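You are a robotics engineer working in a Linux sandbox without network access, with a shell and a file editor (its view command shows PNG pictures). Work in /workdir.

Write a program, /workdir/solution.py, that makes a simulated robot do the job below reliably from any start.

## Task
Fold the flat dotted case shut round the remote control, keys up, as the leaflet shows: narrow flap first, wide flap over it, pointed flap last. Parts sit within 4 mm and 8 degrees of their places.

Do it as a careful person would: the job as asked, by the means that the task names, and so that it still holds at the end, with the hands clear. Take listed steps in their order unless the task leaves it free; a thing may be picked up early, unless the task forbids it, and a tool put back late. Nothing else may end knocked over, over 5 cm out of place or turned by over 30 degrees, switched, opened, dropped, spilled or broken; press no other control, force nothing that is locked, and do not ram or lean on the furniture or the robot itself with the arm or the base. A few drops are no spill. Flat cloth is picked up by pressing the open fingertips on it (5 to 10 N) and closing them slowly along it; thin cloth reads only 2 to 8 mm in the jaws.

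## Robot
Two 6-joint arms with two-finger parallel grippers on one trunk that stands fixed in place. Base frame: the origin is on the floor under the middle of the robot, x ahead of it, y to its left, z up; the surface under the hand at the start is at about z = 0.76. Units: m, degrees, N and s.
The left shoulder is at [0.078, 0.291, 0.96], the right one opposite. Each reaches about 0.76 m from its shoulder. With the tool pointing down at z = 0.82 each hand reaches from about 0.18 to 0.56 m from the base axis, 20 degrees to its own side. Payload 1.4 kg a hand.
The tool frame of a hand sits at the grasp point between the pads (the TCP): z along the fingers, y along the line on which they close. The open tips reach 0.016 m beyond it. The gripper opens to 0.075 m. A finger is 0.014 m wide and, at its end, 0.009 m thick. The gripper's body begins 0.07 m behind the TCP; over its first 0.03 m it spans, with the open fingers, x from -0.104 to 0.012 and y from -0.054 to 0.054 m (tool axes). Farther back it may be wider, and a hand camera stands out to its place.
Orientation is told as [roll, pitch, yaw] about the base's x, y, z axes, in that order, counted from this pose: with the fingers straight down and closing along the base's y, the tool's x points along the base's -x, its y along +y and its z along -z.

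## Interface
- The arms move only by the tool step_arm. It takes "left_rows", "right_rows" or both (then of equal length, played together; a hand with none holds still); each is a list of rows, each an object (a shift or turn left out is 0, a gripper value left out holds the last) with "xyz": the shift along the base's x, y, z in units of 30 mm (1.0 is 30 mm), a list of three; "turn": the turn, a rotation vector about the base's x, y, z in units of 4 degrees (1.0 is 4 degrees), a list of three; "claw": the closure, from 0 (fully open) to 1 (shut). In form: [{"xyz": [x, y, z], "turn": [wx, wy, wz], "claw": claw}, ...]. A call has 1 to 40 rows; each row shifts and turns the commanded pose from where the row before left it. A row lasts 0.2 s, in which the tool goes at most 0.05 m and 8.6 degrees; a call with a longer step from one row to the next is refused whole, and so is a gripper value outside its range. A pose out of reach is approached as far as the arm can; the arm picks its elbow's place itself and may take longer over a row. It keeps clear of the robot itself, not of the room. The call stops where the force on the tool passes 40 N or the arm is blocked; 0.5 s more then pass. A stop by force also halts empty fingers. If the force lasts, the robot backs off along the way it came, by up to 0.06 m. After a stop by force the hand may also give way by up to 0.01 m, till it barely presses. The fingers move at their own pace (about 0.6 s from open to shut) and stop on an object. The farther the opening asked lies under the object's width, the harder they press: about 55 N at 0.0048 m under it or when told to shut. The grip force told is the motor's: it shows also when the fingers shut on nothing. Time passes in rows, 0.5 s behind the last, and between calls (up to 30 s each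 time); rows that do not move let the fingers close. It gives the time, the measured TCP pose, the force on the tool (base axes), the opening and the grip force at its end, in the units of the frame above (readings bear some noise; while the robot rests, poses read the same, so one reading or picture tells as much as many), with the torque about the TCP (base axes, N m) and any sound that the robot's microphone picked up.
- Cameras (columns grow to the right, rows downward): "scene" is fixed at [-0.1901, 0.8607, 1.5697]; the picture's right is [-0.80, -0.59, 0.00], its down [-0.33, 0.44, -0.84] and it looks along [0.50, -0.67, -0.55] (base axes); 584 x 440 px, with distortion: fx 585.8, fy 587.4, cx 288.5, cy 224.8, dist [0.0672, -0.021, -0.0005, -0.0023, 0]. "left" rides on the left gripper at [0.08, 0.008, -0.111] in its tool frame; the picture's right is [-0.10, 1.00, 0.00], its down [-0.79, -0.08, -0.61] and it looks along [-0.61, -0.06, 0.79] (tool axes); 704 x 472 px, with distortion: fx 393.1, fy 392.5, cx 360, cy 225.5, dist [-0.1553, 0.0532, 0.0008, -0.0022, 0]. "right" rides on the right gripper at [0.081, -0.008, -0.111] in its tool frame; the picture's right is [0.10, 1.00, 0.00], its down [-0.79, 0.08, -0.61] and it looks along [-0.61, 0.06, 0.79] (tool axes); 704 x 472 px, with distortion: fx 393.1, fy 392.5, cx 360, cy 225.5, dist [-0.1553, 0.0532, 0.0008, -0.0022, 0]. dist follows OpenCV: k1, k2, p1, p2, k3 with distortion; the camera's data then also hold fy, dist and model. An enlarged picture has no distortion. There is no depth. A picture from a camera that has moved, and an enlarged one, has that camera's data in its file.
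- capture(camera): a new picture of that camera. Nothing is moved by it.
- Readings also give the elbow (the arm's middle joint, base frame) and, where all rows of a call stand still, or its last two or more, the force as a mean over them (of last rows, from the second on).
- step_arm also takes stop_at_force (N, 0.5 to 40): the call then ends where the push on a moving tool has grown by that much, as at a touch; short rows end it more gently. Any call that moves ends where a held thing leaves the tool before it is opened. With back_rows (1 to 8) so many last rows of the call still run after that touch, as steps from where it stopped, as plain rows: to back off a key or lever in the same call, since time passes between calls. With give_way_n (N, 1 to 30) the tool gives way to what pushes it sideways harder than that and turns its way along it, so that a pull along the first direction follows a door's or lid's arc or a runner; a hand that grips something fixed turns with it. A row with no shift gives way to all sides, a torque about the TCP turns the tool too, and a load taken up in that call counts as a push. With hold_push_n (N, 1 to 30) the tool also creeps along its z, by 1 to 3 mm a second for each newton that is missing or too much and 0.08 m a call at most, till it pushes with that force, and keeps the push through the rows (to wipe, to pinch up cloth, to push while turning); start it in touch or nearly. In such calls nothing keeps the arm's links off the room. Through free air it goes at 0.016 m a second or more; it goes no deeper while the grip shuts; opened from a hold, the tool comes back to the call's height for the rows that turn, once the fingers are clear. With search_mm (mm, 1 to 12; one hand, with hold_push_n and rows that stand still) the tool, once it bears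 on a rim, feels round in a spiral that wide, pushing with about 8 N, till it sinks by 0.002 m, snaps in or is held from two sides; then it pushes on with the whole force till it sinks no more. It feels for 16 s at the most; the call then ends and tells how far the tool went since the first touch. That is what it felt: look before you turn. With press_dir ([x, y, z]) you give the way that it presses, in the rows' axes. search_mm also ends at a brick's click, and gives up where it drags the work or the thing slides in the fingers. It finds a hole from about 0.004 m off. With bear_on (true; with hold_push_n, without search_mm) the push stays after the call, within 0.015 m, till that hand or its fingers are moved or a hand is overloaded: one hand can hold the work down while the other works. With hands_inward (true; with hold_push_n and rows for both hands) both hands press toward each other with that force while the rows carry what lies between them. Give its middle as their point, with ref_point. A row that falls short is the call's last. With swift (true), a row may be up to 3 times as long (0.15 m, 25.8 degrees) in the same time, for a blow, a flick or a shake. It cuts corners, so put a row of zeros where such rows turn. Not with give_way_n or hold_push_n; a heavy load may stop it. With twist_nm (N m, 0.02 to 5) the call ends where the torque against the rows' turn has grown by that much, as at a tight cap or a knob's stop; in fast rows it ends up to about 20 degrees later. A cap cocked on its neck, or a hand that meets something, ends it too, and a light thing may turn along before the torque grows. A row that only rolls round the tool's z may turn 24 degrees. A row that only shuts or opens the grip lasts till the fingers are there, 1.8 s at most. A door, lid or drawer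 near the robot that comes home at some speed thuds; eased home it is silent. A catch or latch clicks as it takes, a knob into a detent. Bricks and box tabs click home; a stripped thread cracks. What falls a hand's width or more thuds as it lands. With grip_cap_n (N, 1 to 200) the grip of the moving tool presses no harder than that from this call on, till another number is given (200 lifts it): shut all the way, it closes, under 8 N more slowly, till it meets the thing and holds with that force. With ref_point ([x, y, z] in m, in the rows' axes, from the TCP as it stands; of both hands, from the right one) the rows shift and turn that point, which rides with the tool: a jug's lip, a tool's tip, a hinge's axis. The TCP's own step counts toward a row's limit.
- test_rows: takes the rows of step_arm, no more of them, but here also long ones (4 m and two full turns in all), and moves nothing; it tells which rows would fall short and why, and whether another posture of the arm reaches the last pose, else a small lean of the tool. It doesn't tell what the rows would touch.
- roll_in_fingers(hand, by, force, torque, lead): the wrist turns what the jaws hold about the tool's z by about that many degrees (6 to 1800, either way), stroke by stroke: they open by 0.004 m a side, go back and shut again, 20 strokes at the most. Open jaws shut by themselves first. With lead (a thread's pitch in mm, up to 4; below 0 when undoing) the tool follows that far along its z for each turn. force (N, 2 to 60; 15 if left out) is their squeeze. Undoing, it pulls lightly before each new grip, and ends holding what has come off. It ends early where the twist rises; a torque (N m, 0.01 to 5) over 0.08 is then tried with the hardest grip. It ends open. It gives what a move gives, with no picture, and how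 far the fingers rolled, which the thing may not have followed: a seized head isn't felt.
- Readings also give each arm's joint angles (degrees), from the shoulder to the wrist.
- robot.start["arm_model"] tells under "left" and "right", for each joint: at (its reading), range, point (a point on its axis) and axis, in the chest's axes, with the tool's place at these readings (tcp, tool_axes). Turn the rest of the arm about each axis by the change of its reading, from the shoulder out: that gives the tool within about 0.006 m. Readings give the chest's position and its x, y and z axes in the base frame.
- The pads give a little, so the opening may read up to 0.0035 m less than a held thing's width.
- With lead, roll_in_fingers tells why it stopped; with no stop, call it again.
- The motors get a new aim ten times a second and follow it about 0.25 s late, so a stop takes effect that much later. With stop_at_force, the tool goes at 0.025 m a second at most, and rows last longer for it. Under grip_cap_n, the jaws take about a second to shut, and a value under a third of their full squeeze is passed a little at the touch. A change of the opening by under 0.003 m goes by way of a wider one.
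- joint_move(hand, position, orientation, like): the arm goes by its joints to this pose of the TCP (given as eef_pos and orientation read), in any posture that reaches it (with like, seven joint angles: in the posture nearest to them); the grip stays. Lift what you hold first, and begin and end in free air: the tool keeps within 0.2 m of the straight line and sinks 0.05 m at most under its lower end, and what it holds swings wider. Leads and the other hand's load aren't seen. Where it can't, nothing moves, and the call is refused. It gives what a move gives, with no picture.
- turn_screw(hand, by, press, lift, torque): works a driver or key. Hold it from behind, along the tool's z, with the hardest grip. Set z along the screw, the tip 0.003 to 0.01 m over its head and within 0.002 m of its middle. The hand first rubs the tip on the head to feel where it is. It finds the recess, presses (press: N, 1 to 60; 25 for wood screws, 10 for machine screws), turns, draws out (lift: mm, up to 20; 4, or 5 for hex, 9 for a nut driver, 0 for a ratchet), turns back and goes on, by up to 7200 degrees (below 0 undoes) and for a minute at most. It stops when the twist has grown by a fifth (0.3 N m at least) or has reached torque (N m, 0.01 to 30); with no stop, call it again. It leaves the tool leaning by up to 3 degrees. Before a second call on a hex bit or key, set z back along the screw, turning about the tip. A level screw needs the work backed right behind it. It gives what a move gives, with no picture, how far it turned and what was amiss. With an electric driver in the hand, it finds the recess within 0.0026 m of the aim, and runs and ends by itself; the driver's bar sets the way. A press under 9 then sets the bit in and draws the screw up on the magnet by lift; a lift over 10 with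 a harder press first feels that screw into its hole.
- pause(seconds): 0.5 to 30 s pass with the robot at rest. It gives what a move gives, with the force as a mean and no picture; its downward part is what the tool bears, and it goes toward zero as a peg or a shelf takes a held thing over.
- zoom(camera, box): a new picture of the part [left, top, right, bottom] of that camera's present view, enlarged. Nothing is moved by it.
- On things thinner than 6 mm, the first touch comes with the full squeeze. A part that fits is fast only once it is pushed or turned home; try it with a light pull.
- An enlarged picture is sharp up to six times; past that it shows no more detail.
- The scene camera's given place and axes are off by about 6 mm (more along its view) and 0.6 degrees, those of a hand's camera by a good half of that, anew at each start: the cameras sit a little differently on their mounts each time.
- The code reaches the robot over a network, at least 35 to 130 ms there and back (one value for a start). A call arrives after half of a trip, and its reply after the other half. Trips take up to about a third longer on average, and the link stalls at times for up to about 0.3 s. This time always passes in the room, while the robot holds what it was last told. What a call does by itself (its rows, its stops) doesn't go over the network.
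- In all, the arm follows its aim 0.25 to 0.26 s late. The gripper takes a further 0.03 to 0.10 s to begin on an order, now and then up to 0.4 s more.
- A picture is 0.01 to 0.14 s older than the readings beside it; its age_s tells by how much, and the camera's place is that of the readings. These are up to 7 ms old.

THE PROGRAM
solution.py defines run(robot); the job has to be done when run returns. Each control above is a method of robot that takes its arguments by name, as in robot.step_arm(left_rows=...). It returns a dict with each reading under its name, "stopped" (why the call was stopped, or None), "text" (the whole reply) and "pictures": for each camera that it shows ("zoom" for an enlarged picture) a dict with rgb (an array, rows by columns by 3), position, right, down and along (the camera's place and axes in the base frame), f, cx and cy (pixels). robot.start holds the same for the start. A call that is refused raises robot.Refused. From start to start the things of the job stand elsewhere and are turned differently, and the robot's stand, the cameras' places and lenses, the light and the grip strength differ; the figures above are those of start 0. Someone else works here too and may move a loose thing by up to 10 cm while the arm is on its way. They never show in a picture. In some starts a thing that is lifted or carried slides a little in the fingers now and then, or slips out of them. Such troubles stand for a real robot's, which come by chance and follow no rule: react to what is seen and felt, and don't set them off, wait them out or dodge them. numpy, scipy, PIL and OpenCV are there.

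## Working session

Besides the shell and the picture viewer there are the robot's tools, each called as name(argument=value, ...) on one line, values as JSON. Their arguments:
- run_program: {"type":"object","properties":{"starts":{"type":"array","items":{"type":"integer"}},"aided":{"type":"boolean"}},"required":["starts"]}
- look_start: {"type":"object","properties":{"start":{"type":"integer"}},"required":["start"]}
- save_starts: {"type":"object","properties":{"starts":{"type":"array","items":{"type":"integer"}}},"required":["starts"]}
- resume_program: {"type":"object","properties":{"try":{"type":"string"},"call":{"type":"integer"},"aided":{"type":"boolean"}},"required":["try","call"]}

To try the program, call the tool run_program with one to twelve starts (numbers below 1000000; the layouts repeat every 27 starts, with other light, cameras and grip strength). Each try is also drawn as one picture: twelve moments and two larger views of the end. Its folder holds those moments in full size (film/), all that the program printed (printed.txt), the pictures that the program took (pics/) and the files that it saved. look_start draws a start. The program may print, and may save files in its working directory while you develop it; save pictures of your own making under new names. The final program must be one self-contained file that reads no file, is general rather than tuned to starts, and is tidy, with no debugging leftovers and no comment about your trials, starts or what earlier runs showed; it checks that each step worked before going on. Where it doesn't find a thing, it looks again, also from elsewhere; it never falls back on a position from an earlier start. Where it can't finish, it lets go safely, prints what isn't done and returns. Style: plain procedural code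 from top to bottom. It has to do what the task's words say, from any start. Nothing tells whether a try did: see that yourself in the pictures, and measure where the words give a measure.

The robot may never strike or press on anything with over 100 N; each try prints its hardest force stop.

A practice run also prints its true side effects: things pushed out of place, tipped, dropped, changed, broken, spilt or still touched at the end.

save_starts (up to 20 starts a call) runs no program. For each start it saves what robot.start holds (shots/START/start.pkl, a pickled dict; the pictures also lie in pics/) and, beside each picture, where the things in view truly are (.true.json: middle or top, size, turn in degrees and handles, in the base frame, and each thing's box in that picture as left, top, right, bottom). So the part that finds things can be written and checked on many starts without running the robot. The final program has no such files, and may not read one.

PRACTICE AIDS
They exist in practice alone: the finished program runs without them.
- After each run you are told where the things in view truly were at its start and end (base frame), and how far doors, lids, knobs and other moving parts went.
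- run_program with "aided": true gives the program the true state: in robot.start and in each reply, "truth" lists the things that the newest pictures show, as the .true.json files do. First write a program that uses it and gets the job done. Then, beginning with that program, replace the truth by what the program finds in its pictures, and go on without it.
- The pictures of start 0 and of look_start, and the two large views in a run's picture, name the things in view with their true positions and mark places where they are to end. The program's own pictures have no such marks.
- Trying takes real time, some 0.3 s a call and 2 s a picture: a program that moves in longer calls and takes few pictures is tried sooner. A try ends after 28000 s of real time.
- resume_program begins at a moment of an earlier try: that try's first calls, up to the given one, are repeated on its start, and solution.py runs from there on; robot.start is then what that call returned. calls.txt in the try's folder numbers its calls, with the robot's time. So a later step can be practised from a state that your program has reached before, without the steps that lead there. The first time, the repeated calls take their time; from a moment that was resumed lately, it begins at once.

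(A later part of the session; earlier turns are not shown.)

```bash
cd /workdir && dev/C 033_start14 'push wide side' 'Setback' | cut -c1-180 | head -60;  dev/C 033_start19 'push wide side' 'push wide flap 1' | cut -c1-180; python3 dev/pushes.py 033
```

```text
/workdir/runs/033_start14
#204 t905 > push wide side 90 0.005
  #205 l 14 T 49 61 53 18 14 8 13 c 424,1,130 r -1,-0,4,0 F [ 1.  1. -0.] w 74.9
#207 case r True 0.87 n117 mis 0.03 f1 E 48 62 54 18 13 8 12 c 440,-7,129 r -1.9,-1.1,3.1,-0.4
   plan fold the wide side: right ease 1.00 cost 0.17 q [ 44.  29. 124.   3.  92. -85.]
  #208 r 19 T 49 61 54 28 14 8 13 c 424,1,130 r -1,-0,4,0 F [-0. -2. -0.] w 0.0
  #213 r 9 T 49 61 90 28 14 8 12 c 424,1,130 r -1,-0,4,0 F [-0. -2. -0.] w 0.0
     miss(case axes) [-4.3265  1.7152  0.4252]
#216 case r True 0.92 n111 mis 0.03 f1 E 47 62 96 18 13 8 12 c 441,-8,129 r -1.8,-1.1,3.1,-0.4
#216 t941 > push narrow side 86 0.005
#219 case l True 0.96 n114 mis 0.03 f2 E 47 64 91 28 13 8 12 c 439,-8,129 r -1.9,-0.9,3.1,-0.4
   plan fold the narrow side: left ease 1.00 cost 0.50 q [ 25.  50.  82.  26.  65. -17.]
  #225 l 8 T 82 62 90 28 14 7 12 c 424,1,130 r -1,-0,4,0 F [ 1.  0. -0.] w 0.1
     miss(case axes) [ 3.8385 -2.0486 -4.6374]
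  #226 l 16 T 83 62 90 28 14 7 12 c 424,1,130 r -1,-0,4,0 F [ 1. -0. -1.] w 0.1
#230 case l True 0.91 n69 mis 0.06 f2 E 82 63 90 29 13 8 12 c 438,-9,129 r -1.9,-0.7,3.1,-0.4
#230 t976 > push narrow side 90 0.0234
#234 case l True 0.88 n51 mis 0.07 f2 E 82 63 90 29 13 8 12 c 439,-9,129 r -1.9,-0.7,3.1,-0.4
   plan fold the narrow side: left ease 1.00 cost 0.25 q [ 33.  57.  66.  43.  85. -17.]
  #240 l 7 T 102 61 90 28 14 7 12 c 423,1,131 r -2,1,4,0 F [ 2. -1.  0.] w 0.1
     miss(case axes) [ 1.5285 -4.9522 -0.3703]
  #241 l 17 T 102 61 90 28 14 7 12 c 422,0,131 r -1,-0,4,0 F [ 0.  0. -0.] w 0.1
#243 case l True 0.96 n131 mis 0.03 f1 E 102 61 89 29 14 9 12 c 437,-9,130 r -1.9,-0.6,3.1,-0.4
#243 t1004 > push narrow flap 180 0.012
#247 case l True 0.85 n116 mis 0.02 f1 E 103 61 89 29 14 9 12 c 437,-9,130 r -1.9,-0.6,3.1,-0.4
   plan fold the narrow flap: left ease 0.84 cost 1.00 q [22. 47. 92. 24. 52. 76.]
  #253 l 7 T 102 76 90 28 14 7 12 c 422,0,131 r -1,-0,4,0 F [-1. -0. -0.] w 0.2
     miss(case axes) [ 2.8304 -3.195   0.9348]
#258 case l True 0.95 n61 mis 0.04 f2 E 102 76 89 30 14 9 12 c 436,-10,130 r -1.9,-0.6,3.1,-0.4
#258 t1042 > push narrow flap 180 0.012
#262 case l True 0.90 n128 mis 0.02 f2 E 102 76 89 30 14 10 12 c 438,-9,130 r -1.9,-0.6,3.1,-0.4
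   plan fold the narrow flap: left ease 0.42 cost 0.75 q [24. 59. 66. 54. 57. 68.]
  #268 l 6 T 103 80 90 28 14 7 12 c 422,0,131 r -1,-0,4,0 F [-1.  1.  0.] w 0.2
     miss(case axes) [-0.8348  2.5292 -0.0295]
  #269 l 14 T 103 80 90 28 14 7 12 c 422,0,131 r -2,1,4,0 F [ 0.  0. -1.] w 0.2
#273 case l True 0.97 n68 mis 0.03 f2 E 103 80 89 30 14 10 12 c 436,-10,130 r -1.9,-0.6,3.1,-0.4
#273 t1081 > push narrow flap 182.9511218588124 0.028
#277 case l True 0.73 n61 mis 0.03 f2 E 101 81 89 29 14 10 12 c 437,-9,130 r -2.0,-0.6,3.1,-0.4
   plan fold the narrow flap: left ease 0.89 cost 0.25 q [28. 49. 77. 44. 75. 71.]
  #283 l 6 T 104 79 90 28 14 7 12 c 422,0,131 r -2,1,4,0 F [-2.  1.  2.] w 0.2
     miss(case axes) [2.1348 5.1659 1.2103]
#288 case l True 0.99 n69 mis 0.04 f2 E 104 80 89 29 14 10 12 c 437,-11,130 r -2.0,-0.6,3.2,-0.4
#288 t1117 > push narrow flap 183.29208993326552 0.028
#292 case l True 0.88 n98 mis 0.02 f1 E 104 80 89 29 14 11 11 c 438,-10,130 r -2.0,-0.6,3.2,-0.4
   plan fold the narrow flap: left ease 0.91 cost 0.42 q [25. 54. 70. 50. 66. 69.]
     miss(case axes) [-2.5206  3.3028  4.5241]
#303 case l True 0.94 n67 mis 0.04 f1 E 104 79 89 29 15 10 12 c 438,-10,130 r -2.0,-0.6,3.2,-0.4
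#303 t1156 > push narrow flap 183.28244706223114 0.028
#307 case l True 0.91 n127 mis 0.02 f2 E 104 79 89 30 14 11 11 c 438,-9,130 r -2.0,-0.6,3.2,-0.4
   plan fold the narrow flap: left ease 0.91 cost 0.42 q [25. 54. 70. 50. 66. 69.]
     miss(case axes) [-1.3405 -0.151   3.4433]
#318 case l True 0.95 n72 mis 0.03 f2 E 104 79 89 30 15 11 11 c 438,-9,130 r -2.0,-0.6,3.2,-0.4
#318 t1198 > push narrow flap 182.69112510982757 0.028
#322 case l True 0.90 n109 mis 0.02 f2 E 104 79 89 30 15 12 11 c 438,-9,130 r -2.0,-0.6,3.2,-0.4
   plan fold the narrow flap: left ease 0.91 cost 0.42 q [25. 54. 70. 50. 66. 69.]
  #328 l 6 T 98 83 90 28 14 7 12 c 423,0,131 r -2,1,4,0 F [-2. -0.  1.] w 0.1
     miss(case axes) [-0.0229  1.3249  1.3183]
#333 case l True 0.95 n57 mis 0.03 f2 E 99 81 89 30 15 12 11 c 438,-10,130 r -2.0,-0.6,3.2,-0.4
PRINT Setback: the narrow side leans in
/workdir/runs/033_start19
#94 t489 > push wide side 90 0.005
  #95 r 7 T 49 60 49 23 14 8 13 c 451,27,-151 r 1,2,4,1 F [-2. -0.  0.] w 0.0
#96 case r True 0.84 n103 mis 0.03 f2 E 48 61 49 23 14 8 14 c 444,25,208 r 1.0,1.2,3.1,0.2
#100 case r True 0.76 n108 mis 0.02 f1 E 48 61 50 21 14 9 14 c 444,23,208 r 1.1,0.9,3.1,0.3
   plan fold the wide side: right ease 1.00 cost 0.50 q [ 22.  40. 109.   1.  74.  92.]
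  #103 r 9 T 49 60 81 27 14 8 13 c 451,27,-151 r 1,2,4,1 F [ 1.  1. -0.] w 0.0
     miss(case axes) [ 1.0449  1.5524 -2.9469]
#106 case r True 0.95 n175 mis 0.05 f1 E 48 61 81 27 14 8 14 c 443,26,209 r 1.0,-0.0,3.1,0.2
#106 t540 > push wide side 90 0.0273
#110 case r True 0.69 n77 mis 0.04 f5 E 48 61 81 27 14 8 14 c 444,25,209 r 1.0,-0.0,3.1,0.2
   plan fold the wide side: right ease 1.00 cost 0.25 q [34. 55. 71. 40. 91.  6.]
  #111 r 19 T 49 60 85 27 14 8 13 c 451,27,-151 r 1,2,4,1 F [-1. -1.  1.] w 0.1
  #114 r 2 T 49 60 86 27 14 8 13 c 451,27,-151 r 1,2,4,1 F [0. 0. 0.] w 0.1
  #116 r 8 T 49 60 105 27 14 8 13 c 451,27,-151 r 1,-2,4,0 F [ 0. -0.  0.] w 0.1
     miss(case axes) [-0.6289  3.9584  0.9399]
#121 case r True 0.92 n98 mis 0.03 f2 E 48 60 105 27 14 9 13 c 443,27,208 r 0.8,-0.1,3.1,0.2
#121 t599 > push narrow side 86 0.005
#124 case l True 0.85 n60 mis 0.05 f2 E 49 60 105 27 14 9 13 c 444,25,208 r 0.8,-0.1,3.0,0.2
   plan fold the narrow side: left ease 1.00 cost 0.00 q [ 23.  39. 101.  28.  81.  53.]
  #126 l 8 T 71 59 103 27 14 8 13 c 451,26,-151 r 1,-2,4,0 F [-1.  1.  0.] w 0.0
     miss(case axes) [ 0.3278 -3.8668 -1.2692]
#131 case l True 0.80 n75 mis 0.05 f2 E 85 60 102 27 14 8 13 c 446,24,209 r 0.8,-0.1,3.0,0.2
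#131 t639 > push narrow flap 175.49415605325635 0.012
#134 case r True 0.95 n150 mis 0.02 f5 E 71 61 101 30 18 12 10 c 445,25,209 r 0.8,-0.1,3.0,0.2
#137 case l None  mis 0.06 f1 E 71 61 101 30 18 12 10 c 445,25,209 r 0.8,-0.1,3.0,0.2
#141 case l True 0.86 n61 mis 0.02 f1 E 70 61 101 30 17 10 11 c 446,25,209 r 0.7,-0.3,3.0,0.1
#145 case l None  mis 0.08 f1 E 70 61 101 30 17 10 11 c 446,25,209 r 0.7,-0.3,3.0,0.1
   plan fold the narrow flap: left ease 0.41 cost 0.50 q [ 22.  32. 107.  17.  72.  55.]
  #147 l 10 T 71 105 91 46 14 8 13 c 451,26,-151 r 1,-2,4,0 F [-0.  1. -0.] w 0.0
     miss(case axes) [ 0.1115 -1.0326  0.5417]
  #148 l 12 T 72 105 91 47 14 8 13 c 451,26,-151 r 1,-2,4,0 F [ 1. -1. -0.] w 0.0
#150 case l True 0.90 n76 mis 0.02 f5 E 70 104 89 49 15 9 12 c 445,24,208 r 0.7,-0.3,3.0,0.1
#150 t746 > push narrow side 90 0.0234
#152 case l True 1.00 n52 mis 0.02 f2 E 70 104 89 49 14 9 12 c 445,24,208 r 0.7,-0.3,3.0,0.1
   plan fold the narrow side: left ease 1.00 cost 0.00 q [27. 49. 82. 48. 89. 56.]
  #158 l 9 T 91 93 88 47 14 8 13 c 452,25,-151 r 1,-2,4,0 F [-2.  2.  0.] w 0.2
     miss(case axes) [-1.8202 -2.6784  0.8254]
  #159 l 16 T 91 93 88 47 14 8 13 c 452,24,-151 r 0,-1,4,0 F [-0. -0.  0.] w 0.2
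#161 case l True 0.86 n89 mis 0.04 f1 E 84 103 88 48 13 9 12 c 450,22,208 r 0.7,-0.3,3.0,0.1
#161 t787 > push narrow side 90 0.0234
#163 case l True 0.88 n36 mis 0.03 f2 E 84 103 88 48 13 9 12 c 450,23,208 r 0.7,-0.3,3.0,0.1
   plan fold the narrow side: left ease 1.00 cost 0.00 q [28. 51. 78. 50. 89. 56.]
     miss(case axes) [ -1.9604 -11.0128   0.9127]
#172 case l True 0.84 n93 mis 0.03 f2 E 86 103 87 49 13 9 12 c 449,23,208 r 0.7,-0.3,3.0,0.1
#172 t819 > push wide flap 176.6185078769667 0.012
033_start11  wide l out(tool) [-0.01, 0.97, -0.24] from 57(E58) aim 90 got 24 short 5.2 dz -1.9 syst -18.3
033_start11  wide l out(tool) [-0.0, 0.97, -0.26] from 22(E24) aim 90 got 69 short -7.3 dz 1.6 syst -16.0
033_start11  wide r out(tool) [-1.0, 0.0, -0.02] from 78(E78) aim 90 got 90 short 2.4 dz 0.4 syst 2.4
033_start11  narr r out(tool) [-0.12, -0.97, -0.23] from 47(E45) aim 86 got 74 short 4.4 dz -2.5 syst 1.1
033_start11  narr l out(tool) [-0.02, 1.0, 0.0] from 75(E74) aim 90 got 85 short 4.5 dz 4.8 syst 2.5
033_start11  narr l out(tool) [-0.0, 1.0, 0.0] from 85(E84) aim 90 got 93 short 6.3 dz -0.2 syst 7.2
033_start14  wide r out(tool) [0.01, 0.91, -0.41] from 53(E54) aim 90 got 90 short 1.7 dz 0.4 syst 1.7
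033_start14  narr l out(tool) [-0.13, 0.96, -0.23] from 49(E47) aim 86 got 82 short 2.0 dz -4.6 syst 1.1
033_start14  narr l out(tool) [-0.01, 1.0, -0.01] from 83(E82) aim 90 got 102 short 5.0 dz -0.4 syst 8.7
033_start16  wide r out(tool) [-0.97, 0.01, -0.26] from 60(E61) aim 90 got 81 short 2.9 dz -0.8 syst -0.4
033_start16  wide r out(tool) [-1.0, 0.0, -0.02] from 81(E81) aim 90 got 94 short 3.1 dz 1.3 syst 4.8
033_start16  narr r out(tool) [-0.07, -0.96, -0.26] from 52(E51) aim 86 got 84 short 2.1 dz -1.5 syst 1.5
033_start16  narr r out(tool) [0.01, -1.0, -0.03] from 84(E84) aim 90 got 98 short 5.3 dz 0.6 syst 7.9
033_start18  wide r out(tool) [-0.96, 0.15, -0.22] from 61(E61) aim 90 got 71 short 8.9 dz 0.4 syst 1.4
033_start18  wide r out(tool) [-1.0, 0.0, -0.01] from 72(E72) aim 90 got 72 short 16.3 dz -0.3 syst 9.5
033_start18  wide r out(tool) [-1.0, 0.01, -0.02] from 79(E81) aim 90 got 79 short 12.9 dz 0.1 syst 8.6
033_start18  wide r out(tool) [-1.0, 0.01, -0.02] from 79(E79) aim 90 got 92 short 6.6 dz 0.1 syst 7.3
033_start18  narr l out(tool) [0.01, -0.96, -0.26] from 47(E45) aim 86 got 89 short -0.1 dz 0.1 syst 0.9
033_start19  wide r out(tool) [-0.97, 0.12, -0.22] from 49(E50) aim 90 got 81 short 1.6 dz -2.9 syst -1.5
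033_start19  wide r out(tool) [-0.02, -1.0, -0.0] from 81(E81) aim 90 got 105 short 4.0 dz 0.9 syst 10.0
033_start19  narr l out(tool) [-0.02, 0.97, -0.26] from 49(E49) aim 86 got 71 short 3.9 dz -1.3 syst -0.6
033_start19  narr l out(tool) [-0.02, 1.0, -0.02] from 72(E70) aim 90 got 91 short 2.7 dz 0.8 syst 3.0
033_start19  narr l out(tool) [0.0, 1.0, -0.02] from 91(E84) aim 90 got 91 short 11.0 dz 0.9 syst 11.3
033_start21  wide r out(tool) [-0.97, 0.06, -0.25] from 67(E67) aim 90 got 85 short 2.0 dz -0.8 syst 0.1
033_start21  narr l out(tool) [0.01, -0.97, -0.26] from 42(E40) aim 86 got 85 short -0.7 dz -0.4 syst -1.0
```

```bash
cd /workdir && ls && ls dev src && wc -l src/*.py && cp -r src /workdir/dev/src_backup_033 && cat src/p1_model.py
```

```text
dev
pics
runs
shots
solution.py
src
start0
dev:
C
L
S
__pycache__
all.py
build.py
data.py
ed.py
exp.py
fits.pkl
found.pkl
hook.py
ld.py
lib.py
mont.py
places.py
pushes.py
regress.py
remfit.py
show.py
state.pkl
state2.pkl
state3.pkl
state4.pkl
t1.py
t10.py
t11.py
t12.py
t13.py
t2.py
t3.py
t4.py
t5.py
t6.py
t7.py
t8.py
t9.py
table.py
top.py
vis.py
wrapper.py

src:
p1_model.py
p2_vision.py
p3_motion.py
p4_plan.py
p5_steps.py
p6_main.py
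  267 src/p1_model.py
  371 src/p2_vision.py
  117 src/p3_motion.py
  336 src/p4_plan.py
  386 src/p5_steps.py
  188 src/p6_main.py
 1665 total
"""Fold the flat dotted case shut round the remote control.

The case, the remote and the leaflet are modelled as solids and fitted to the edges in the pictures. The same fit
learns how far the arms and cameras are off. Every fold is planned from the fitted state and looked at afterwards.
Lengths are in metres and angles in degrees.
"""
from itertools import product
from types import SimpleNamespace

import cv2
import numpy as np
from numpy.linalg import norm
from scipy.spatial import ConvexHull
from scipy.spatial.transform import Rotation

st = SimpleNamespace()


class Trouble(Exception):
    pass


# ---------------------------------------------------------------- geometry

X, Y, UP = np.eye(3)
DOWNWARD = np.diag([-1.0, 1.0, -1.0])
TABLE_Z = 0.76
WORK_FAR, WORK_RIGHT, WORK_CORNER = 0.78, -0.47, 0.98


def spin(vector):
    return cv2.Rodrigues(np.radians(np.asarray(vector, float)))[0]


def spin_between(start, end):
    return np.degrees(Rotation.from_matrix(end @ start.T).as_rotvec())


def euler(angles):
    return spin(UP * angles[2]) @ spin(Y * angles[1]) @ spin(X * angles[0])


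def euler_of(R):
    return Rotation.from_matrix(R).as_euler("xyz", degrees=True)


def wrap(degrees):
    return (degrees + 180) % 360 - 180


def heading(vector):
    return np.degrees(np.arctan2(vector[1], vector[0]))


def ray_at(level, degrees):
    return level * np.cos(np.radians(degrees)) + UP * np.sin(np.radians(degrees))


# ---------------------------------------------------------------- the arms

SIDE = {"left": 1, "right": -1}
JOINT_LOW = np.array([-148, -88, 14, -88, 2, -118.0])
JOINT_HIGH = np.array([173, 118, 175, 88, 178, 118.0])
JOINT_AT = np.array([[0.06, 0, 0.919], [0.08, 0, 0.96], [0.08, 0, 1.224], [0.02, 0, 1.469], [0.02, 0, 1.543],
                     [0.02, 0, 1.543]])
JOINT_PLAY = np.array([0.27, 0.75, 0.52, 0.36, 0.24, 0.38])
TIP = 0.016
MAX_OPENING = 0.075


def chain(hand, q):
    """Tool position and axes, and each joint's point and axis."""
    s = SIDE[hand]
    R, shift, points, axes = np.eye(3), np.zeros(3), [], []
    for at, axis, turn in zip(JOINT_AT + Y * 0.3 * s, (-s * UP, Y, Y, Y, -s * X, Y), q):
        points.append(R @ at + shift)
        axes.append(R @ axis)
        R = R @ spin(axis * turn)
        shift = points[-1] - R @ at
    return R @ [0.064, 0.1337 * s, 1.543] + shift, R @ spin(X * 90 * s), np.array(points), np.array(axes)


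def forward(hand, q):
    return chain(hand, q)[:2]


def inverse(hand, p, R):
    s = SIDE[hand]
    wrist = p - R @ [0.044, 0, 0.1663] - [0.06, 0.3 * s, 0.96]
    azimuth = np.arctan2(wrist[1], wrist[0])
    out = np.array([np.cos(azimuth), np.sin(azimuth), 0])
    pitch = np.arctan2(R[:, 2] @ out, R[2, 2]) % (2 * np.pi)
    r, h = wrist @ out - 0.02 - 0.074 * np.sin(pitch), wrist[2] - 0.074 * np.cos(pitch)
    upper, fore = 0.264, 0.25224
    cosine = (r * r + h * h - upper ** 2 - fore ** 2) / (2 * upper * fore)
    if abs(cosine) > 1:
        return None
    shoulder = np.arctan2(r, h) - np.arctan2(fore * np.sqrt(1 - cosine ** 2), upper + fore * cosine)
    elbow = np.arccos(cosine) + np.radians(13.76)
    ahead = np.cos(pitch) * out - np.sin(pitch) * UP
    lean = np.pi / 2 + s * np.arcsin(R[1, 2] * out[0] - R[0, 2] * out[1])
    roll = -s * np.arctan2(ahead @ -R[:, 1], ahead @ R[:, 0])
    return np.degrees([-s * azimuth, shoulder, elbow, pitch - shoulder - elbow, lean, roll])


def weight_torques(hand, q):
    p, R, points, axes = chain(hand, q)
    masses = [(1.2, (points[1] + points[2]) / 2, 2), (1.0, (points[2] + points[3]) / 2, 3), (0.45, points[3], 4),
              (0.4, points[4], 5), (0.7, p - R @ [0.044, 0, 0.1], 6)]
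    return sum(9.81 * mass * (np.arange(6) < carried) * ((at - points)[:, 0] * axes[:, 1] - (at - points)[:, 1] * axes[:, 0])
               for mass, at, carried in masses)


# ---------------------------------------------------------------- what is estimated

CASE, CREASES, REMOTE, LEAFLET, JITTER = (np.arange(*r) for r in ((0, 6), (6, 13), (13, 19), (19, 25), (25, 31)))
MOUNT = {"left": np.arange(31, 37), "right": np.arange(37, 43), "scene": np.arange(43, 49)}
OFFSET = {"left": np.arange(49, 55), "right": np.arange(55, 61)}
SAG = {"left": np.arange(61, 67), "right": np.arange(67, 73)}
POSE_STEP = [1e-4] * 3 + [0.03] * 3
STEP = np.array(POSE_STEP + [0.03] * 7 + POSE_STEP * 6 + [0.03] * 24)
PLANAR = [0, 1, 5]
THINGS = np.r_[CASE, CREASES, REMOTE]


def assume(indices, values, spreads):
    """Forget what was known of these quantities and start from the given values."""
    st.x[indices] = values
    st.P[indices, :] = st.P[:, indices] = 0
    st.P[indices, indices] = np.square(spreads)


def doubt(indices, spreads):
    st.P[indices, indices] += np.square(spreads)


def spread(indices):
    return np.sqrt(st.P[indices, indices])


def assume_on_table(thing, place, yaw, metres, degrees):
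    assume(thing, [place[0], place[1], TABLE_Z, 0, 0, yaw], [metres, metres, 0.0002, 0.1, 0.05, degrees])


def joint_error(hand, q, x):
    return x[OFFSET[hand]] + x[SAG[hand]] * weight_torques(hand, q)


# ---------------------------------------------------------------- the things as solids

TABLE, PINK, RED, BLACK, PAPER = range(5)
(BASE, NARROW_SIDE, NARROW_FLAP, WIDE_SIDE, WIDE_FLAP, SHORT_END, HEAD_END, POINTED_FLAP,
 REMOTE_BODY, LEAFLET_BODY) = range(10)
PANELS = list(range(8))
NAME = ["base", "narrow side", "narrow flap", "wide side", "wide flap", "short end", "head end", "pointed flap"]
SKIN = 0.0014
HINGE_Z = 0.0017
FLOOR = HINGE_Z + SKIN
REMOTE_TOP = 0.016
RED_KEY = np.array([-0.068, -0.012, 0.017])
LENGTH = [0, 0.0234, 0.044, 0.0273, 0.0548, 0.0283, 0.0313, 0.062]
HALF_WIDTH = [0, 0.0908, 0.0908, 0.0908, 0.0908, 0.0287, 0.0287, 0.027]
HINGE = {NARROW_SIDE: (BASE, -90, 0.027), NARROW_FLAP: (NARROW_SIDE, 0, LENGTH[NARROW_SIDE]),
         WIDE_SIDE: (BASE, 90, 0.027), WIDE_FLAP: (WIDE_SIDE, 0, LENGTH[WIDE_SIDE]),
         SHORT_END: (BASE, 180, 0.093), HEAD_END: (BASE, 0, 0.093), POINTED_FLAP: (HEAD_END, 0, LENGTH[HEAD_END])}


def solid(rings, spacing=0.008):
    """The convex hull of some outlines, with points along those outlines."""
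    rings = np.array(rings, float)
    points, ways = [], []
    for ring in rings:
        for a, b in zip(ring, np.roll(ring, -1, 0)):
            n = max(1, round(norm(b - a) / spacing))
            points += [a + (b - a) * (i + 0.5) / n for i in range(n)]
            ways += [(b - a) / n] * n
    planes = np.unique(ConvexHull(rings.reshape(-1, 3)).equations.round(6), axis=0)
    return SimpleNamespace(planes=planes, points=np.array(points), ways=np.array(ways))


def sheet(outline):
    return solid([[(a, b, z) for a, b in outline] for z in (-SKIN, SKIN)])


def rectangle(start, end, half):
    return [(start, -half), (end, -half), (end, half), (start, half)]


def remote_ring(inset, z, corner=0.0125):
    return [np.array([a * (0.0876 - corner), b * (0.0226 - corner), z]) + spin(UP * (90 * k + t))[:, 0] * (corner - inset)
            for k, (a, b) in enumerate([(1, 1), (-1, 1), (-1, -1), (1, -1)]) for t in (0, 30, 60, 90)]


def on_leaflet(across, up):
    return Y * across + ray_at(X, 117) * up


SOLIDS = ([sheet(rectangle(-0.093, 0.093, 0.027))]
          + [sheet(rectangle(0, LENGTH[i], HALF_WIDTH[i])) for i in range(1, 7)]
          + [sheet([(0, -0.027), (0.03, -0.027), (LENGTH[POINTED_FLAP], 0), (0.03, 0.027), (0, 0.027)]),
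             solid([remote_ring(*ring) for ring in ((0.0027, 0.0012), (0, 0.005), (0, 0.0127), (0.002, 0.0154))]),
             solid([[on_leaflet(a, b) - X * depth for a, b in ((-0.21, 0), (0.21, 0), (0.21, 0.297), (-0.21, 0.297))]
                    for depth in (0, 0.003)], 0.02)])


def crease(panel):
    return CREASES[panel - 1]


def angle(panel):
    return st.x[crease(panel)]


def elevation(panel):
    return 0 if panel == BASE else angle(panel) + elevation(HINGE[panel][0])


def outward(panel):
    parent, turn, _ = HINGE[panel]
    return spin(UP * (st.x[CASE[5]] + turn))[:, 0] if parent == BASE else outward(parent)


def changed(indices, values, x=None):
    x = (st.x if x is None else x).copy()
    x[indices] = values
    return x


def frames(x):
    """Axes and origin of each solid. A panel's x runs away from its crease and its z out of its inner face.
    The remote's x runs away from its red key; once it lies in the case, its pose is counted from the case's."""
    R = euler(x[CASE[3:]])
    poses = [(R, x[CASE[:3]] + R[:, 2] * HINGE_Z)]
    for panel, (parent, turn, reach) in HINGE.items():
        R, origin = poses[parent]
        R = R @ spin(UP * turn)
        poses.append((R @ spin(-Y * x[crease(panel)]), origin + R[:, 0] * reach))
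    return poses + [(euler(pose[3:]), pose[:3]) for pose in (x[REMOTE] + x[CASE] * st.remote_in, x[LEAFLET])]


def placed(poses, owner, local):
    R, origin = np.array([pose[0] for pose in poses]), np.array([pose[1] for pose in poses])
    return np.einsum("nij,nj->ni", R[owner], local) + origin[owner]


def outline_of(parts, x):
    poses = frames(x)
    return np.vstack([SOLIDS[part].points @ poses[part][0].T + poses[part][1] for part in parts])


def cast(eye, rays, poses, parts):
    """What each ray meets first: its colour, its distance and the solid."""
    colour, depth, owner = np.full(len(rays), TABLE), np.full(len(rays), 9.0), np.full(len(rays), -1)
    for part in parts:
        R, origin = poses[part]
        planes = SOLIDS[part].planes
        slope = rays @ R @ planes[:, :3].T
        t = -(planes[:, :3] @ ((eye - origin) @ R) + planes[:, 3]) / np.where(slope == 0, 1e-9, slope)
        enter = np.where(slope < 0, t, -9)
        near = enter.max(1)
        hit = (near < np.where(slope >= 0, t, 9).min(1)) & (near < depth) & (near > 0)
        inner = planes[enter[hit].argmax(1), 2] > 0.9
        colour[hit] = {REMOTE_BODY: BLACK, LEAFLET_BODY: PAPER}.get(part, np.where(inner, PINK, RED))
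        depth[hit], owner[hit] = near[hit], part
    return colour, depth, owner
```

```bash
cd /workdir && cat src/p2*.py
```

```text
# ---------------------------------------------------------------- pictures

SHADE = np.array([[10, 80, 190], [215, 180, 175], [165, 35, 45], [45, 45, 45], [190, 190, 190.0]])
CONTRAST = np.zeros((5, 5, 3))
for (one, two), weights in {(TABLE, PINK): (1, 0, -1), (TABLE, RED): (1, 0, -1), (TABLE, BLACK): (1, 0, -1),
                              (TABLE, PAPER): (1, 0, -1), (PINK, RED): (1, -1.25, 0), (BLACK, PINK): (1, 0, 0),
                              (BLACK, RED): (1, -1, 0)}.items():
    CONTRAST[one, two], CONTRAST[two, one] = weights, -np.array(weights)

FINGER_HULLS = [[(0.007, 0, 0.016), (-0.009, 0, 0.016), (0.007, 0.003, 0.016), (-0.009, 0.003, 0.016),
                 (0.008, 0, -0.014), (-0.03, 0, -0.014), (0.008, 0.007, -0.014), (-0.03, 0.007, -0.014)],
                [(0.008, 0, -0.014), (-0.03, 0, -0.014), (0.008, 0.007, -0.014), (-0.03, 0.007, -0.014),
                 (0.009, 0, -0.066), (-0.085, 0, -0.066), (0.009, 0.029, -0.066), (-0.085, 0.029, -0.066)]]
FINGER_EDGES = [((4.9, 2.74, 16), (7, 6.32, -13.9), 14), ((7, 6.32, -13.9), (7, 21.4, -50), 14),
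                ((-52.7, 0, -50), (-26.7, 0, -10), 10), ((-26.7, 0, -10), (-7.5, 0, 16), 8),
                ((-7.5, 0, 16), (4.9, 0, 16), 5), ((4.9, 0, 16), (4.9, 2.74, 16), 1)]


def camera_pose(pic, x):
    """Where the camera truly was, by the estimate x."""
    R = pic.axes @ spin(x[MOUNT[pic.name][3:]])
    eye = pic.eye + pic.axes @ x[MOUNT[pic.name][:3]]
    if pic.name in SIDE:
        p, tool = forward(pic.name, pic.q + x[OFFSET[pic.name]] + x[SAG[pic.name]] * pic.torques)
        turn = tool @ pic.tool[1].T
        eye, R = p + turn @ (eye - pic.tool[0]), turn @ R
    return eye + x[JITTER[:3]], R @ spin(x[JITTER[3:]])


def project(pic, camera, points):
    local = (points - camera[0]) @ camera[1]
    a, b = (local[:, :2] / np.maximum(local[:, 2:], 0.01)).clip(-1.6, 1.6).T
    k1, k2, p1, p2, k3 = pic.dist
    r = a * a + b * b
    gain = 1 + r * (k1 + r * (k2 + r * k3))
    return np.c_[a * gain + 2 * p1 * a * b + p2 * (r + 2 * a * a), b * gain + p1 * (r + 2 * b * b) + 2 * p2 * a * b] * pic.f + pic.c


def sample(image, uv):
    flat = uv.reshape(len(uv), -1, 2).astype(np.float32)
    values = cv2.remap(image, flat[..., 0], flat[..., 1], cv2.INTER_LINEAR)
    return values.reshape(uv.shape[:-1] + image.shape[2:])


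def in_view(pic, uv):
    return sample(pic.clear, uv) > 0.99


def fixed_camera(pic, x):
    """The camera's pose in the frame of its hand."""
    p, R = pic.tool
    return (pic.eye + pic.axes @ x[MOUNT[pic.name][:3]] - p) @ R, R.T @ pic.axes @ spin(x[MOUNT[pic.name][3:]])


def blank_fingers(pic):
    hulls = [(np.array(hull) + Y * pic.opening / 2) * [1, s, 1] for hull in FINGER_HULLS for s in (1, -1)]
    hulls.append(np.array(list(product((0.012, -0.1), (-0.056, 0.056), (-0.058, -0.085)))))
    mask = np.zeros(pic.rgb.shape[:2], np.uint8)
    for hull in hulls:
        cv2.fillConvexPoly(mask, cv2.convexHull(project(pic, fixed_camera(pic, st.x), hull).astype(np.int32)), 1)
    grow = 2 * int(4 + 4000 * spread(MOUNT[pic.name][0])) + 1
    pic.clear[cv2.dilate(mask, np.ones((grow, grow), np.uint8)) > 0] = 0


def soft(value):
    return 0.5 + 0.5 * np.tanh(value)


def picture_from(name, data, reply):
    pic = SimpleNamespace(name=name, eye=np.array(data["position"]), dist=data.get("dist", np.zeros(5)),
                          axes=np.array([data["right"], data["down"], data["along"]]).T,
                          f=np.array([data["f"], data.get("fy", data["f"])]), c=np.array([data["cx"], data["cy"]]),
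                          rgb=cv2.GaussianBlur(data["rgb"].astype(np.float32), (0, 0), 0.7))
    pic.clear = np.zeros(pic.rgb.shape[:2], np.float32)
    pic.clear[4:-4, 4:-4] = 1
    r, g, b = cv2.GaussianBlur(pic.rgb, (0, 0), 1.0).transpose(2, 0, 1)
    cyan = (2 * g + b) / 3
    pic.blue = soft(((cyan - r) / (cyan + r + 20) / np.clip(0.37 - b / 700, 0.034, 0.15) - 1) / 0.45)
    pic.redness = (r - g) / (r + g + 20)
    pic.red = soft((pic.redness - 0.3) / 0.08) * soft(((r - b) / (r + b + 20) - 0.1) / 0.08)
    pic.light = np.maximum(pic.blue, np.clip(r / 170, 0, 1))
    if name in SIDE:
        pic.q = read_joints(name, reply)
        pic.tool, pic.torques = forward(name, pic.q), weight_torques(name, pic.q)
        pic.opening = reply[name + "_grip_width"]
        blank_fingers(pic)
    assume(JITTER, 0, [0.0005] * 3 + [0.12] * 3)
    return pic


def read_joints(hand, reply):
    q = inverse(hand, np.array(reply[hand + "_eef_pos"]), euler(reply[hand + "_orientation"]) @ DOWNWARD)
    return np.delete(reply[hand + "_joint angles"], 2) if q is None else q


def edge_points(pic, x, parts):
    """The points on the outlines of these solids at which the picture should show an edge or a crease line."""
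    poses, camera = frames(x), camera_pose(pic, x)
    owner = np.concatenate([np.full(len(SOLIDS[part].points), part) for part in parts])
    local, way = np.vstack([SOLIDS[part].points for part in parts]), np.vstack([SOLIDS[part].ways for part in parts])
    line = (owner > BASE) & (owner <= POINTED_FLAP) & (local[:, 0] == 0) & (local[:, 2] > 0)
    local[line, 0] = SKIN * np.tan(np.radians(x[crease(owner[line])]) / 2)
    points = placed(poses, owner, local)
    tangent = placed(poses, owner, local + way) - points
    distance = norm(points - camera[0], axis=1)
    ray = (points - camera[0]) / distance[:, None]
    aside = np.cross(ray, tangent)
    aside /= norm(aside, axis=1)[:, None] * pic.f[0]
    colour, depth, _ = cast(camera[0], np.vstack([ray + aside * k for k in (-3.5, -0.6, 0.6, 3.5)]), poses,
                           {*st.present, *parts})
    far, near, near_other, far_other = colour.reshape(4, -1)
    weights = CONTRAST[far, far_other]
    step = ((SHADE[near_other] - SHADE[near]) * weights).sum(1) > 0.5 * ((SHADE[far_other] - SHADE[far]) * weights).sum(1)
    step &= ~line
    line &= (far == PINK) & (far_other == PINK)
    weights[line] = CONTRAST[PINK, RED]
    uv = project(pic, camera, points)
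    along = project(pic, camera, points + tangent / 2) - project(pic, camera, points - tangent / 2)
    normal = along[:, ::-1] * [-1, 1] / (norm(along, axis=1)[:, None] + 1e-9)
    normal *= np.sign(((project(pic, camera, points + aside * distance[:, None]) - uv) * normal).sum(1))[:, None]
    keep = (step | line) & (depth.reshape(4, -1)[1:3].min(0) > distance - 0.003)
    keep &= (ray @ camera[1][:, 2] > 0.55) & in_view(pic, uv)
    return SimpleNamespace(owner=owner[keep], local=local[keep], uv=uv[keep], along=along[keep], normal=normal[keep],
                           weights=weights[keep], line=line[keep])


def best_offsets(score, liking):
    """For each row the place of the best peak, counted from the middle, and its liking."""
    k = liking[:, 1:-1].argmax(1) + 1
    rows = np.arange(len(k))
    before, top, after = score[rows, k - 1], score[rows, k], score[rows, k + 1]
    fine = np.clip((after - before) / (2 * (2 * top - before - after) + 1e-6), -0.5, 0.5)
    return k - score.shape[1] // 2 + fine, liking[rows, k] * (top >= before) * (top >= after)


def find_edges(pic, edges, reach):
    offsets = np.arange(-reach - 3, reach + 4)
    grid = (edges.uv[:, None, None] + offsets[None, :, None, None] * edges.normal[:, None, None]
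            + np.linspace(-0.5, 0.5, 9)[None, None, :, None] * edges.along[:, None, None])
    rgb = sample(pic.rgb, grid)
    value = (rgb * edges.weights[:, None, None]).sum(3)
    level = rgb.max(3).mean(2)
    rise = np.median(value[:, 4:-2] - value[:, 2:-4], axis=2)
    ridge = np.sort(value[:, 3:-3] - (value[:, :-6] + value[:, 6:]) / 2, axis=2)[:, :, 2]
    score = np.where(edges.line[:, None], ridge, rise) * in_view(pic, grid[:, 3:-3, 4])
    level = np.maximum(level[:, :-6], level[:, 6:]) + 15
    shift, strength = best_offsets(score, score / level * np.exp(-0.5 * (offsets[3:-3] / reach) ** 2))
    return shift, strength > 0.04


def solve(x, P, across, shift, found, reach, active):
    """One robust step that joins the measured edge shifts with what is already known."""
    root = np.linalg.cholesky(P)
    J = np.array([across(x + STEP * (np.arange(len(x)) == k)) / STEP[k] for k in active]).T @ root[active]
    prior, d = np.linalg.solve(root, x - st.x), np.zeros(len(x))
    for scale in np.array([1, 0.5, 0.3, 0.2, 0.2]) * (reach + 1):
        w = found / (1 + ((shift - J @ d) / scale) ** 2) ** 2 / (0.7 + 0.15 * reach) ** 2
        H = J.T @ (J * w[:, None]) + np.eye(len(x))
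        d = np.linalg.solve(H, J.T @ (w * shift) - prior)
    P = root @ np.linalg.solve(H, root.T)
    return x + root @ d, (P + P.T) / 2, found & (abs(shift - J @ d) < 1.5)


def fit_edges(pic, parts, x, prior):
    active = np.r_[THINGS, LEAFLET, JITTER, MOUNT[pic.name]]
    if pic.name in SIDE:
        active = np.r_[active, OFFSET[pic.name], SAG[pic.name]]
    for reach in (16, 10, 6, 4, 3) if pic.name in SIDE else (8, 6, 4, 3):
        edges = edge_points(pic, x, parts)
        if len(edges.uv) < 10:
            return SimpleNamespace(x=st.x, P=st.P, share=0.0, seen=np.zeros(10), met=np.zeros(10))
        across = lambda y: ((project(pic, camera_pose(pic, y), placed(frames(y), edges.owner, edges.local))
                             - edges.uv) * edges.normal).sum(1)
        x, P, met = solve(x, prior, across, *find_edges(pic, edges, reach), reach, active)
        x[CREASES] = x[CREASES].clip(-3, 108)
    return SimpleNamespace(x=x, P=P, share=met.mean(), edges=edges, hits=met, seen=np.bincount(edges.owner, minlength=10),
                           met=np.bincount(edges.owner[met], minlength=10))


def fit(pic, parts, start):
    """Fit these solids to the picture. Where the outcome is a surprise, the things have moved, not the cameras."""
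    surprising = lambda x: (x - st.x) @ np.linalg.solve(st.P, x - st.x) > 60
    x = start
    if not surprising(start):
        result = fit_edges(pic, parts, start, st.P)
        if not surprising(result.x):
            return result
        x = result.x
    change = np.maximum(abs(x - st.x), abs(start - st.x))[THINGS]
    return fit_edges(pic, parts, start, st.P + np.diag(changed(THINGS, 4 * change ** 2, 0 * start)))


def adopt(result):
    st.x, st.P = result.x, result.P


def fit_fingers(pic):
    """Learn from the outline of the open fingers how the hand's camera sits."""
    spans = [(np.array(a) / 1000 + Y * pic.opening / 2, np.subtract(b, a) / 1000 / n, i, s)
             for a, b, n in FINGER_EDGES for i in range(n) for s in (1, -1)]
    points = np.array([(a + way * (i + 0.5)) * [1, s, 1] for a, way, i, s in spans])
    ways = np.array([way * [1, s, 1] * s for _, way, _, s in spans])
    mount, bright = MOUNT[pic.name], pic.rgb.max(2)

    def outline(x):
        camera = fixed_camera(pic, x)
        uv = project(pic, camera, points)
        along = project(pic, camera, points + ways / 10) - uv
        return uv, along[:, ::-1] * [1, -1] / norm(along, axis=1)[:, None]

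    def contrast(x):
        uv, normal = outline(x)
        return np.tanh((sample(bright, uv + 2 * normal) - sample(bright, uv - 2 * normal)) / 25).sum()

    tries = [st.x.copy() for _ in range(13 * 13 * 7)]
    for x, offset in zip(tries, product(np.linspace(-3, 3, 13), np.linspace(-3, 3, 13), np.linspace(-3, 3, 7))):
        x[mount[:3]] += spread(mount[:3]) * offset
    x = max(tries, key=contrast)
    for reach in (5, 4, 3, 3):
        uv, normal = outline(x)
        values = sample(bright, uv[:, None] + np.arange(-reach - 1, reach + 2)[None, :, None] * normal[:, None])
        shift, strength = best_offsets(*[values[:, 2:] - values[:, :-2]] * 2)
        x, P, met = solve(x, st.P, lambda y: ((outline(y)[0] - uv) * normal).sum(1), shift, strength > 12, reach, mount)
    if met.mean() > 0.7:
        st.x, st.P = x, P
    return met.mean() > 0.7


def sweep(pic, layers, centre, radius, yaws, cell, count=4):
    """The best few places and yaws on the table for a set of marks, each layer being a picture and its points."""
    camera = camera_pose(pic, st.x)
    n = int(radius / cell) + 1
    pad = int(max(norm(points[:, :2], axis=1).max() for _, points in layers) / cell) + 2
    axis = np.arange(-n - pad, n + pad + 1) * cell
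    ground = np.dstack(np.meshgrid(axis + centre[0], axis + centre[1], [TABLE_Z], indexing="ij")).reshape(-1, 3)
    total = np.zeros((len(yaws), 2 * n + 1, 2 * n + 1), np.float32)
    for image, points in layers:
        levels = np.round(points[:, 2] / 0.005).astype(int)
        for level in set(levels):
            uv = project(pic, camera, ground + UP * level * 0.005).reshape(len(axis), -1, 2)
            flat = sample(image * pic.clear, uv) / len(points)
            for k, yaw in enumerate(yaws):
                for i, j in np.round(points[levels == level] @ spin(UP * yaw).T / cell).astype(int)[:, :2] + pad:
                    total[k] += flat[i:i + 2 * n + 1, j:j + 2 * n + 1]
    x, y = np.meshgrid(centre[0] + axis[pad:-pad], centre[1] + axis[pad:-pad], indexing="ij")
    total[:, (x > WORK_FAR) | (y < WORK_RIGHT) | (x - y > WORK_CORNER)] = -9
    found, m = [], int(0.025 / cell)
    for _ in range(count):
        k, i, j = np.unravel_index(total.argmax(), total.shape)
        found.append([centre[0] + (i - n) * cell, centre[1] + (j - n) * cell, yaws[k]])
        total[abs(wrap(yaws - yaws[k])) < 25, max(0, i - m):i + m + 1, max(0, j - m):j + m + 1] = -9
    return found


def case_layers(pic):
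    """Marks just inside the case's outline, which should not be blue, and just outside, which should."""
    poses, inner, outer = frames(changed(CASE, 0)), [], []
    for panel in PANELS:
        half = len(SOLIDS[panel].points) // 2
        points, ways = SOLIDS[panel].points[:half] * [1, 1, 0], SOLIDS[panel].ways[:half]
        out = np.cross(ways, UP) / norm(ways, axis=1)[:, None]
        inner.append(placed(poses, np.full(half, panel), points - out * 0.006))
        outer.append(placed(poses, np.full(half, panel), points + out * 0.009))
    inner, outer = np.vstack(inner), np.vstack(outer)
    for a, b in product((-0.005, 0.005), repeat=2):
        outer = outer[cast(UP * 3, outer + [a, b, -3], poses, PANELS)[0] == TABLE]
    return [(1 - 2 * pic.blue, inner[::2]), (2 * pic.blue - 1, outer)]


def remote_layers(ground):
    """Marks on the remote, where the ground should not show, and round it, where it should."""
    rows = np.linspace(-0.07, 0.07, 9)
    return [(1 - 2 * ground, np.array(remote_ring(0.007, 0.014) + list(product(rows, (-0.015, 0, 0.015), [0.014])))),
            (2 * ground - 1, np.array(remote_ring(-0.016, 0.005) + list(product(rows, (-0.04, 0.04), [0.005]))))]


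def leaflet_layers(pic):
    """Marks on the leaflet's red drawings, on its blank paper, and on the table before it."""
    bars = [((-0.18, 0.143), (-0.11, 0.121)), ((-0.045, 0.155), (0.023, 0.136)), ((-0.05, 0.072), (0.05, 0.042)),
            ((0.08, 0.047), (0.185, 0.047))]
    across = np.linspace(-0.195, 0.195, 14)
    return [(2 * pic.red - 1, np.array([on_leaflet(*point) for bar in bars for point in np.linspace(*bar, 8)])),
            (1 - 2 * (pic.red + pic.blue), np.array([on_leaflet(a, b) for a in across for b in (0.01, 0.1, 0.185)])),
            (pic.blue - 0.5, np.array([(0.012, a, 0) for a in across]))]


def shown_at(pic, image, points):
    return sample(image * pic.clear, project(pic, camera_pose(pic, st.x), points))


def colour_clues(pic):
    """Rays through the surroundings of the case, and how badly each colour would suit what they show."""
    eye, axes = camera_pose(pic, st.x)
    grid = np.dstack(np.meshgrid(np.arange(-420, 420, 6), np.arange(-270, 270, 6), pic.f[:1]))
    rays = grid.reshape(-1, 3) @ axes.T
    rays /= norm(rays, axis=1)[:, None]
    used = (norm(np.cross(rays, case_middle() - eye), axis=1) < 0.25) & (rays[:, 2] < -0.1) & (shown_at(pic, 1, eye + rays) > 0.99)
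    rays = rays[used]
    if len(rays) < 50:
        return None
    blue, light, redness = (shown_at(pic, image, eye + rays) for image in (pic.blue, pic.light, cv2.blur(pic.redness, (5, 5))))
    red, pale = soft((redness - 0.33) / 0.05), soft((0.18 - redness) / 0.05)
    bare = on_map(cv2.erode(st.free * table_top(), np.ones((5, 5))), eye + rays * ((TABLE_Z - eye[2]) / rays[:, 2:]))
    costs = [(1 - blue) * bare, blue + 0.6 * red, np.maximum(blue, 0.7 * pale),
             blue + red + 0.3 * (light > 0.95), 0 * blue]
    return SimpleNamespace(rays=rays @ axes, costs=np.array(costs).T, used=used.reshape(grid.shape[:2]))


def misfit(pic, clues, x):
    """Where the picture has other colours than the state x would give: how much of it lies at the case,
    as a share of the case's area, and how much there is in all."""
    eye, axes = camera_pose(pic, x)
    colour, _, owner = cast(eye, clues.rays @ axes.T, frames(x), st.present)
    costs, case = clues.costs[np.arange(len(colour)), colour], np.zeros(clues.used.shape, np.uint8)
    case[clues.used] = np.isin(owner, PANELS)
    return costs[cv2.dilate(case, np.ones((7, 7)))[clues.used] > 0].sum() / (case.sum() + 100), costs.sum() / 1500


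def refolded(pic, clues, x):
    """The state x with the creases that suit the picture's colours best."""
    eye, axes = camera_pose(pic, x)
    rays = clues.rays @ axes.T
    for chain_of in [(WIDE_SIDE, WIDE_FLAP), (NARROW_SIDE, NARROW_FLAP), (HEAD_END, POINTED_FLAP), (SHORT_END,)]:
        rest, limit, _ = cast(eye, rays, frames(x), [part for part in st.present if part not in chain_of])
        creases = crease(np.array(chain_of))

        def cost(angles):
            colour, depth, _ = cast(eye, rays, frames(changed(creases, angles, x)), chain_of)
            return (clues.costs[np.arange(len(rays)), np.where(depth < limit, colour, rest)].sum()
                    + 0.2 * abs(angles - st.x[creases]).sum())

        best = min([x[creases]] + list(np.array(list(product(range(4, 105, 12), repeat=len(creases))))), key=cost)
        x = changed(creases, min(best + np.array(list(product((0, -4, 4), repeat=len(creases)))), key=cost), x)
    return x


# ---------------------------------------------------------------- the free part of the table

CELL = 0.01
MAP = np.dstack(np.meshgrid(np.arange(0.1, 0.9, CELL), np.arange(-0.6, 0.6, CELL), [TABLE_Z], indexing="ij")).reshape(80, -1, 3)


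def on_map(image, points):
    return sample(image, (points - MAP[0, 0])[:, 1::-1] / CELL)


def map_of(parts):
    """The cells under these solids."""
    return (cast(UP * 9, MAP.reshape(-1, 3) - UP * 9, frames(st.x), parts)[2] >= 0).reshape(MAP.shape[:2]).astype(np.uint8)


def note_free_table(pic):
    blue = shown_at(pic, pic.blue, MAP.reshape(-1, 3)).reshape(MAP.shape[:2]) > 0.7
    st.bare |= blue
    st.free = np.maximum(st.free, blue | (cv2.dilate(map_of(PANELS), np.ones((5, 5))) > 0))


def table_top():
    """The cells within the outline of the largest patch of bare table."""
    count, labels, sizes, _ = cv2.connectedComponentsWithStats(cv2.erode(st.bare.astype(np.uint8), np.ones((3, 3))))
    table = np.zeros(st.bare.shape, np.uint8)
    if count > 1:
        patch = labels == 1 + sizes[1:, cv2.CC_STAT_AREA].argmax()
        cv2.fillConvexPoly(table, cv2.convexHull(cv2.findNonZero(patch.astype(np.uint8))), 1)
    return table


def depth_in(cells):
    """For each cell how far inside the given ones it is, below zero outside them."""
    inside, outside = (cv2.distanceTransform(mask.astype(np.uint8), cv2.DIST_L2, 5) for mask in (cells > 0, cells == 0))
    return (np.where(cells > 0, inside - 0.5, 0.5 - outside) * CELL).astype(np.float32)
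```

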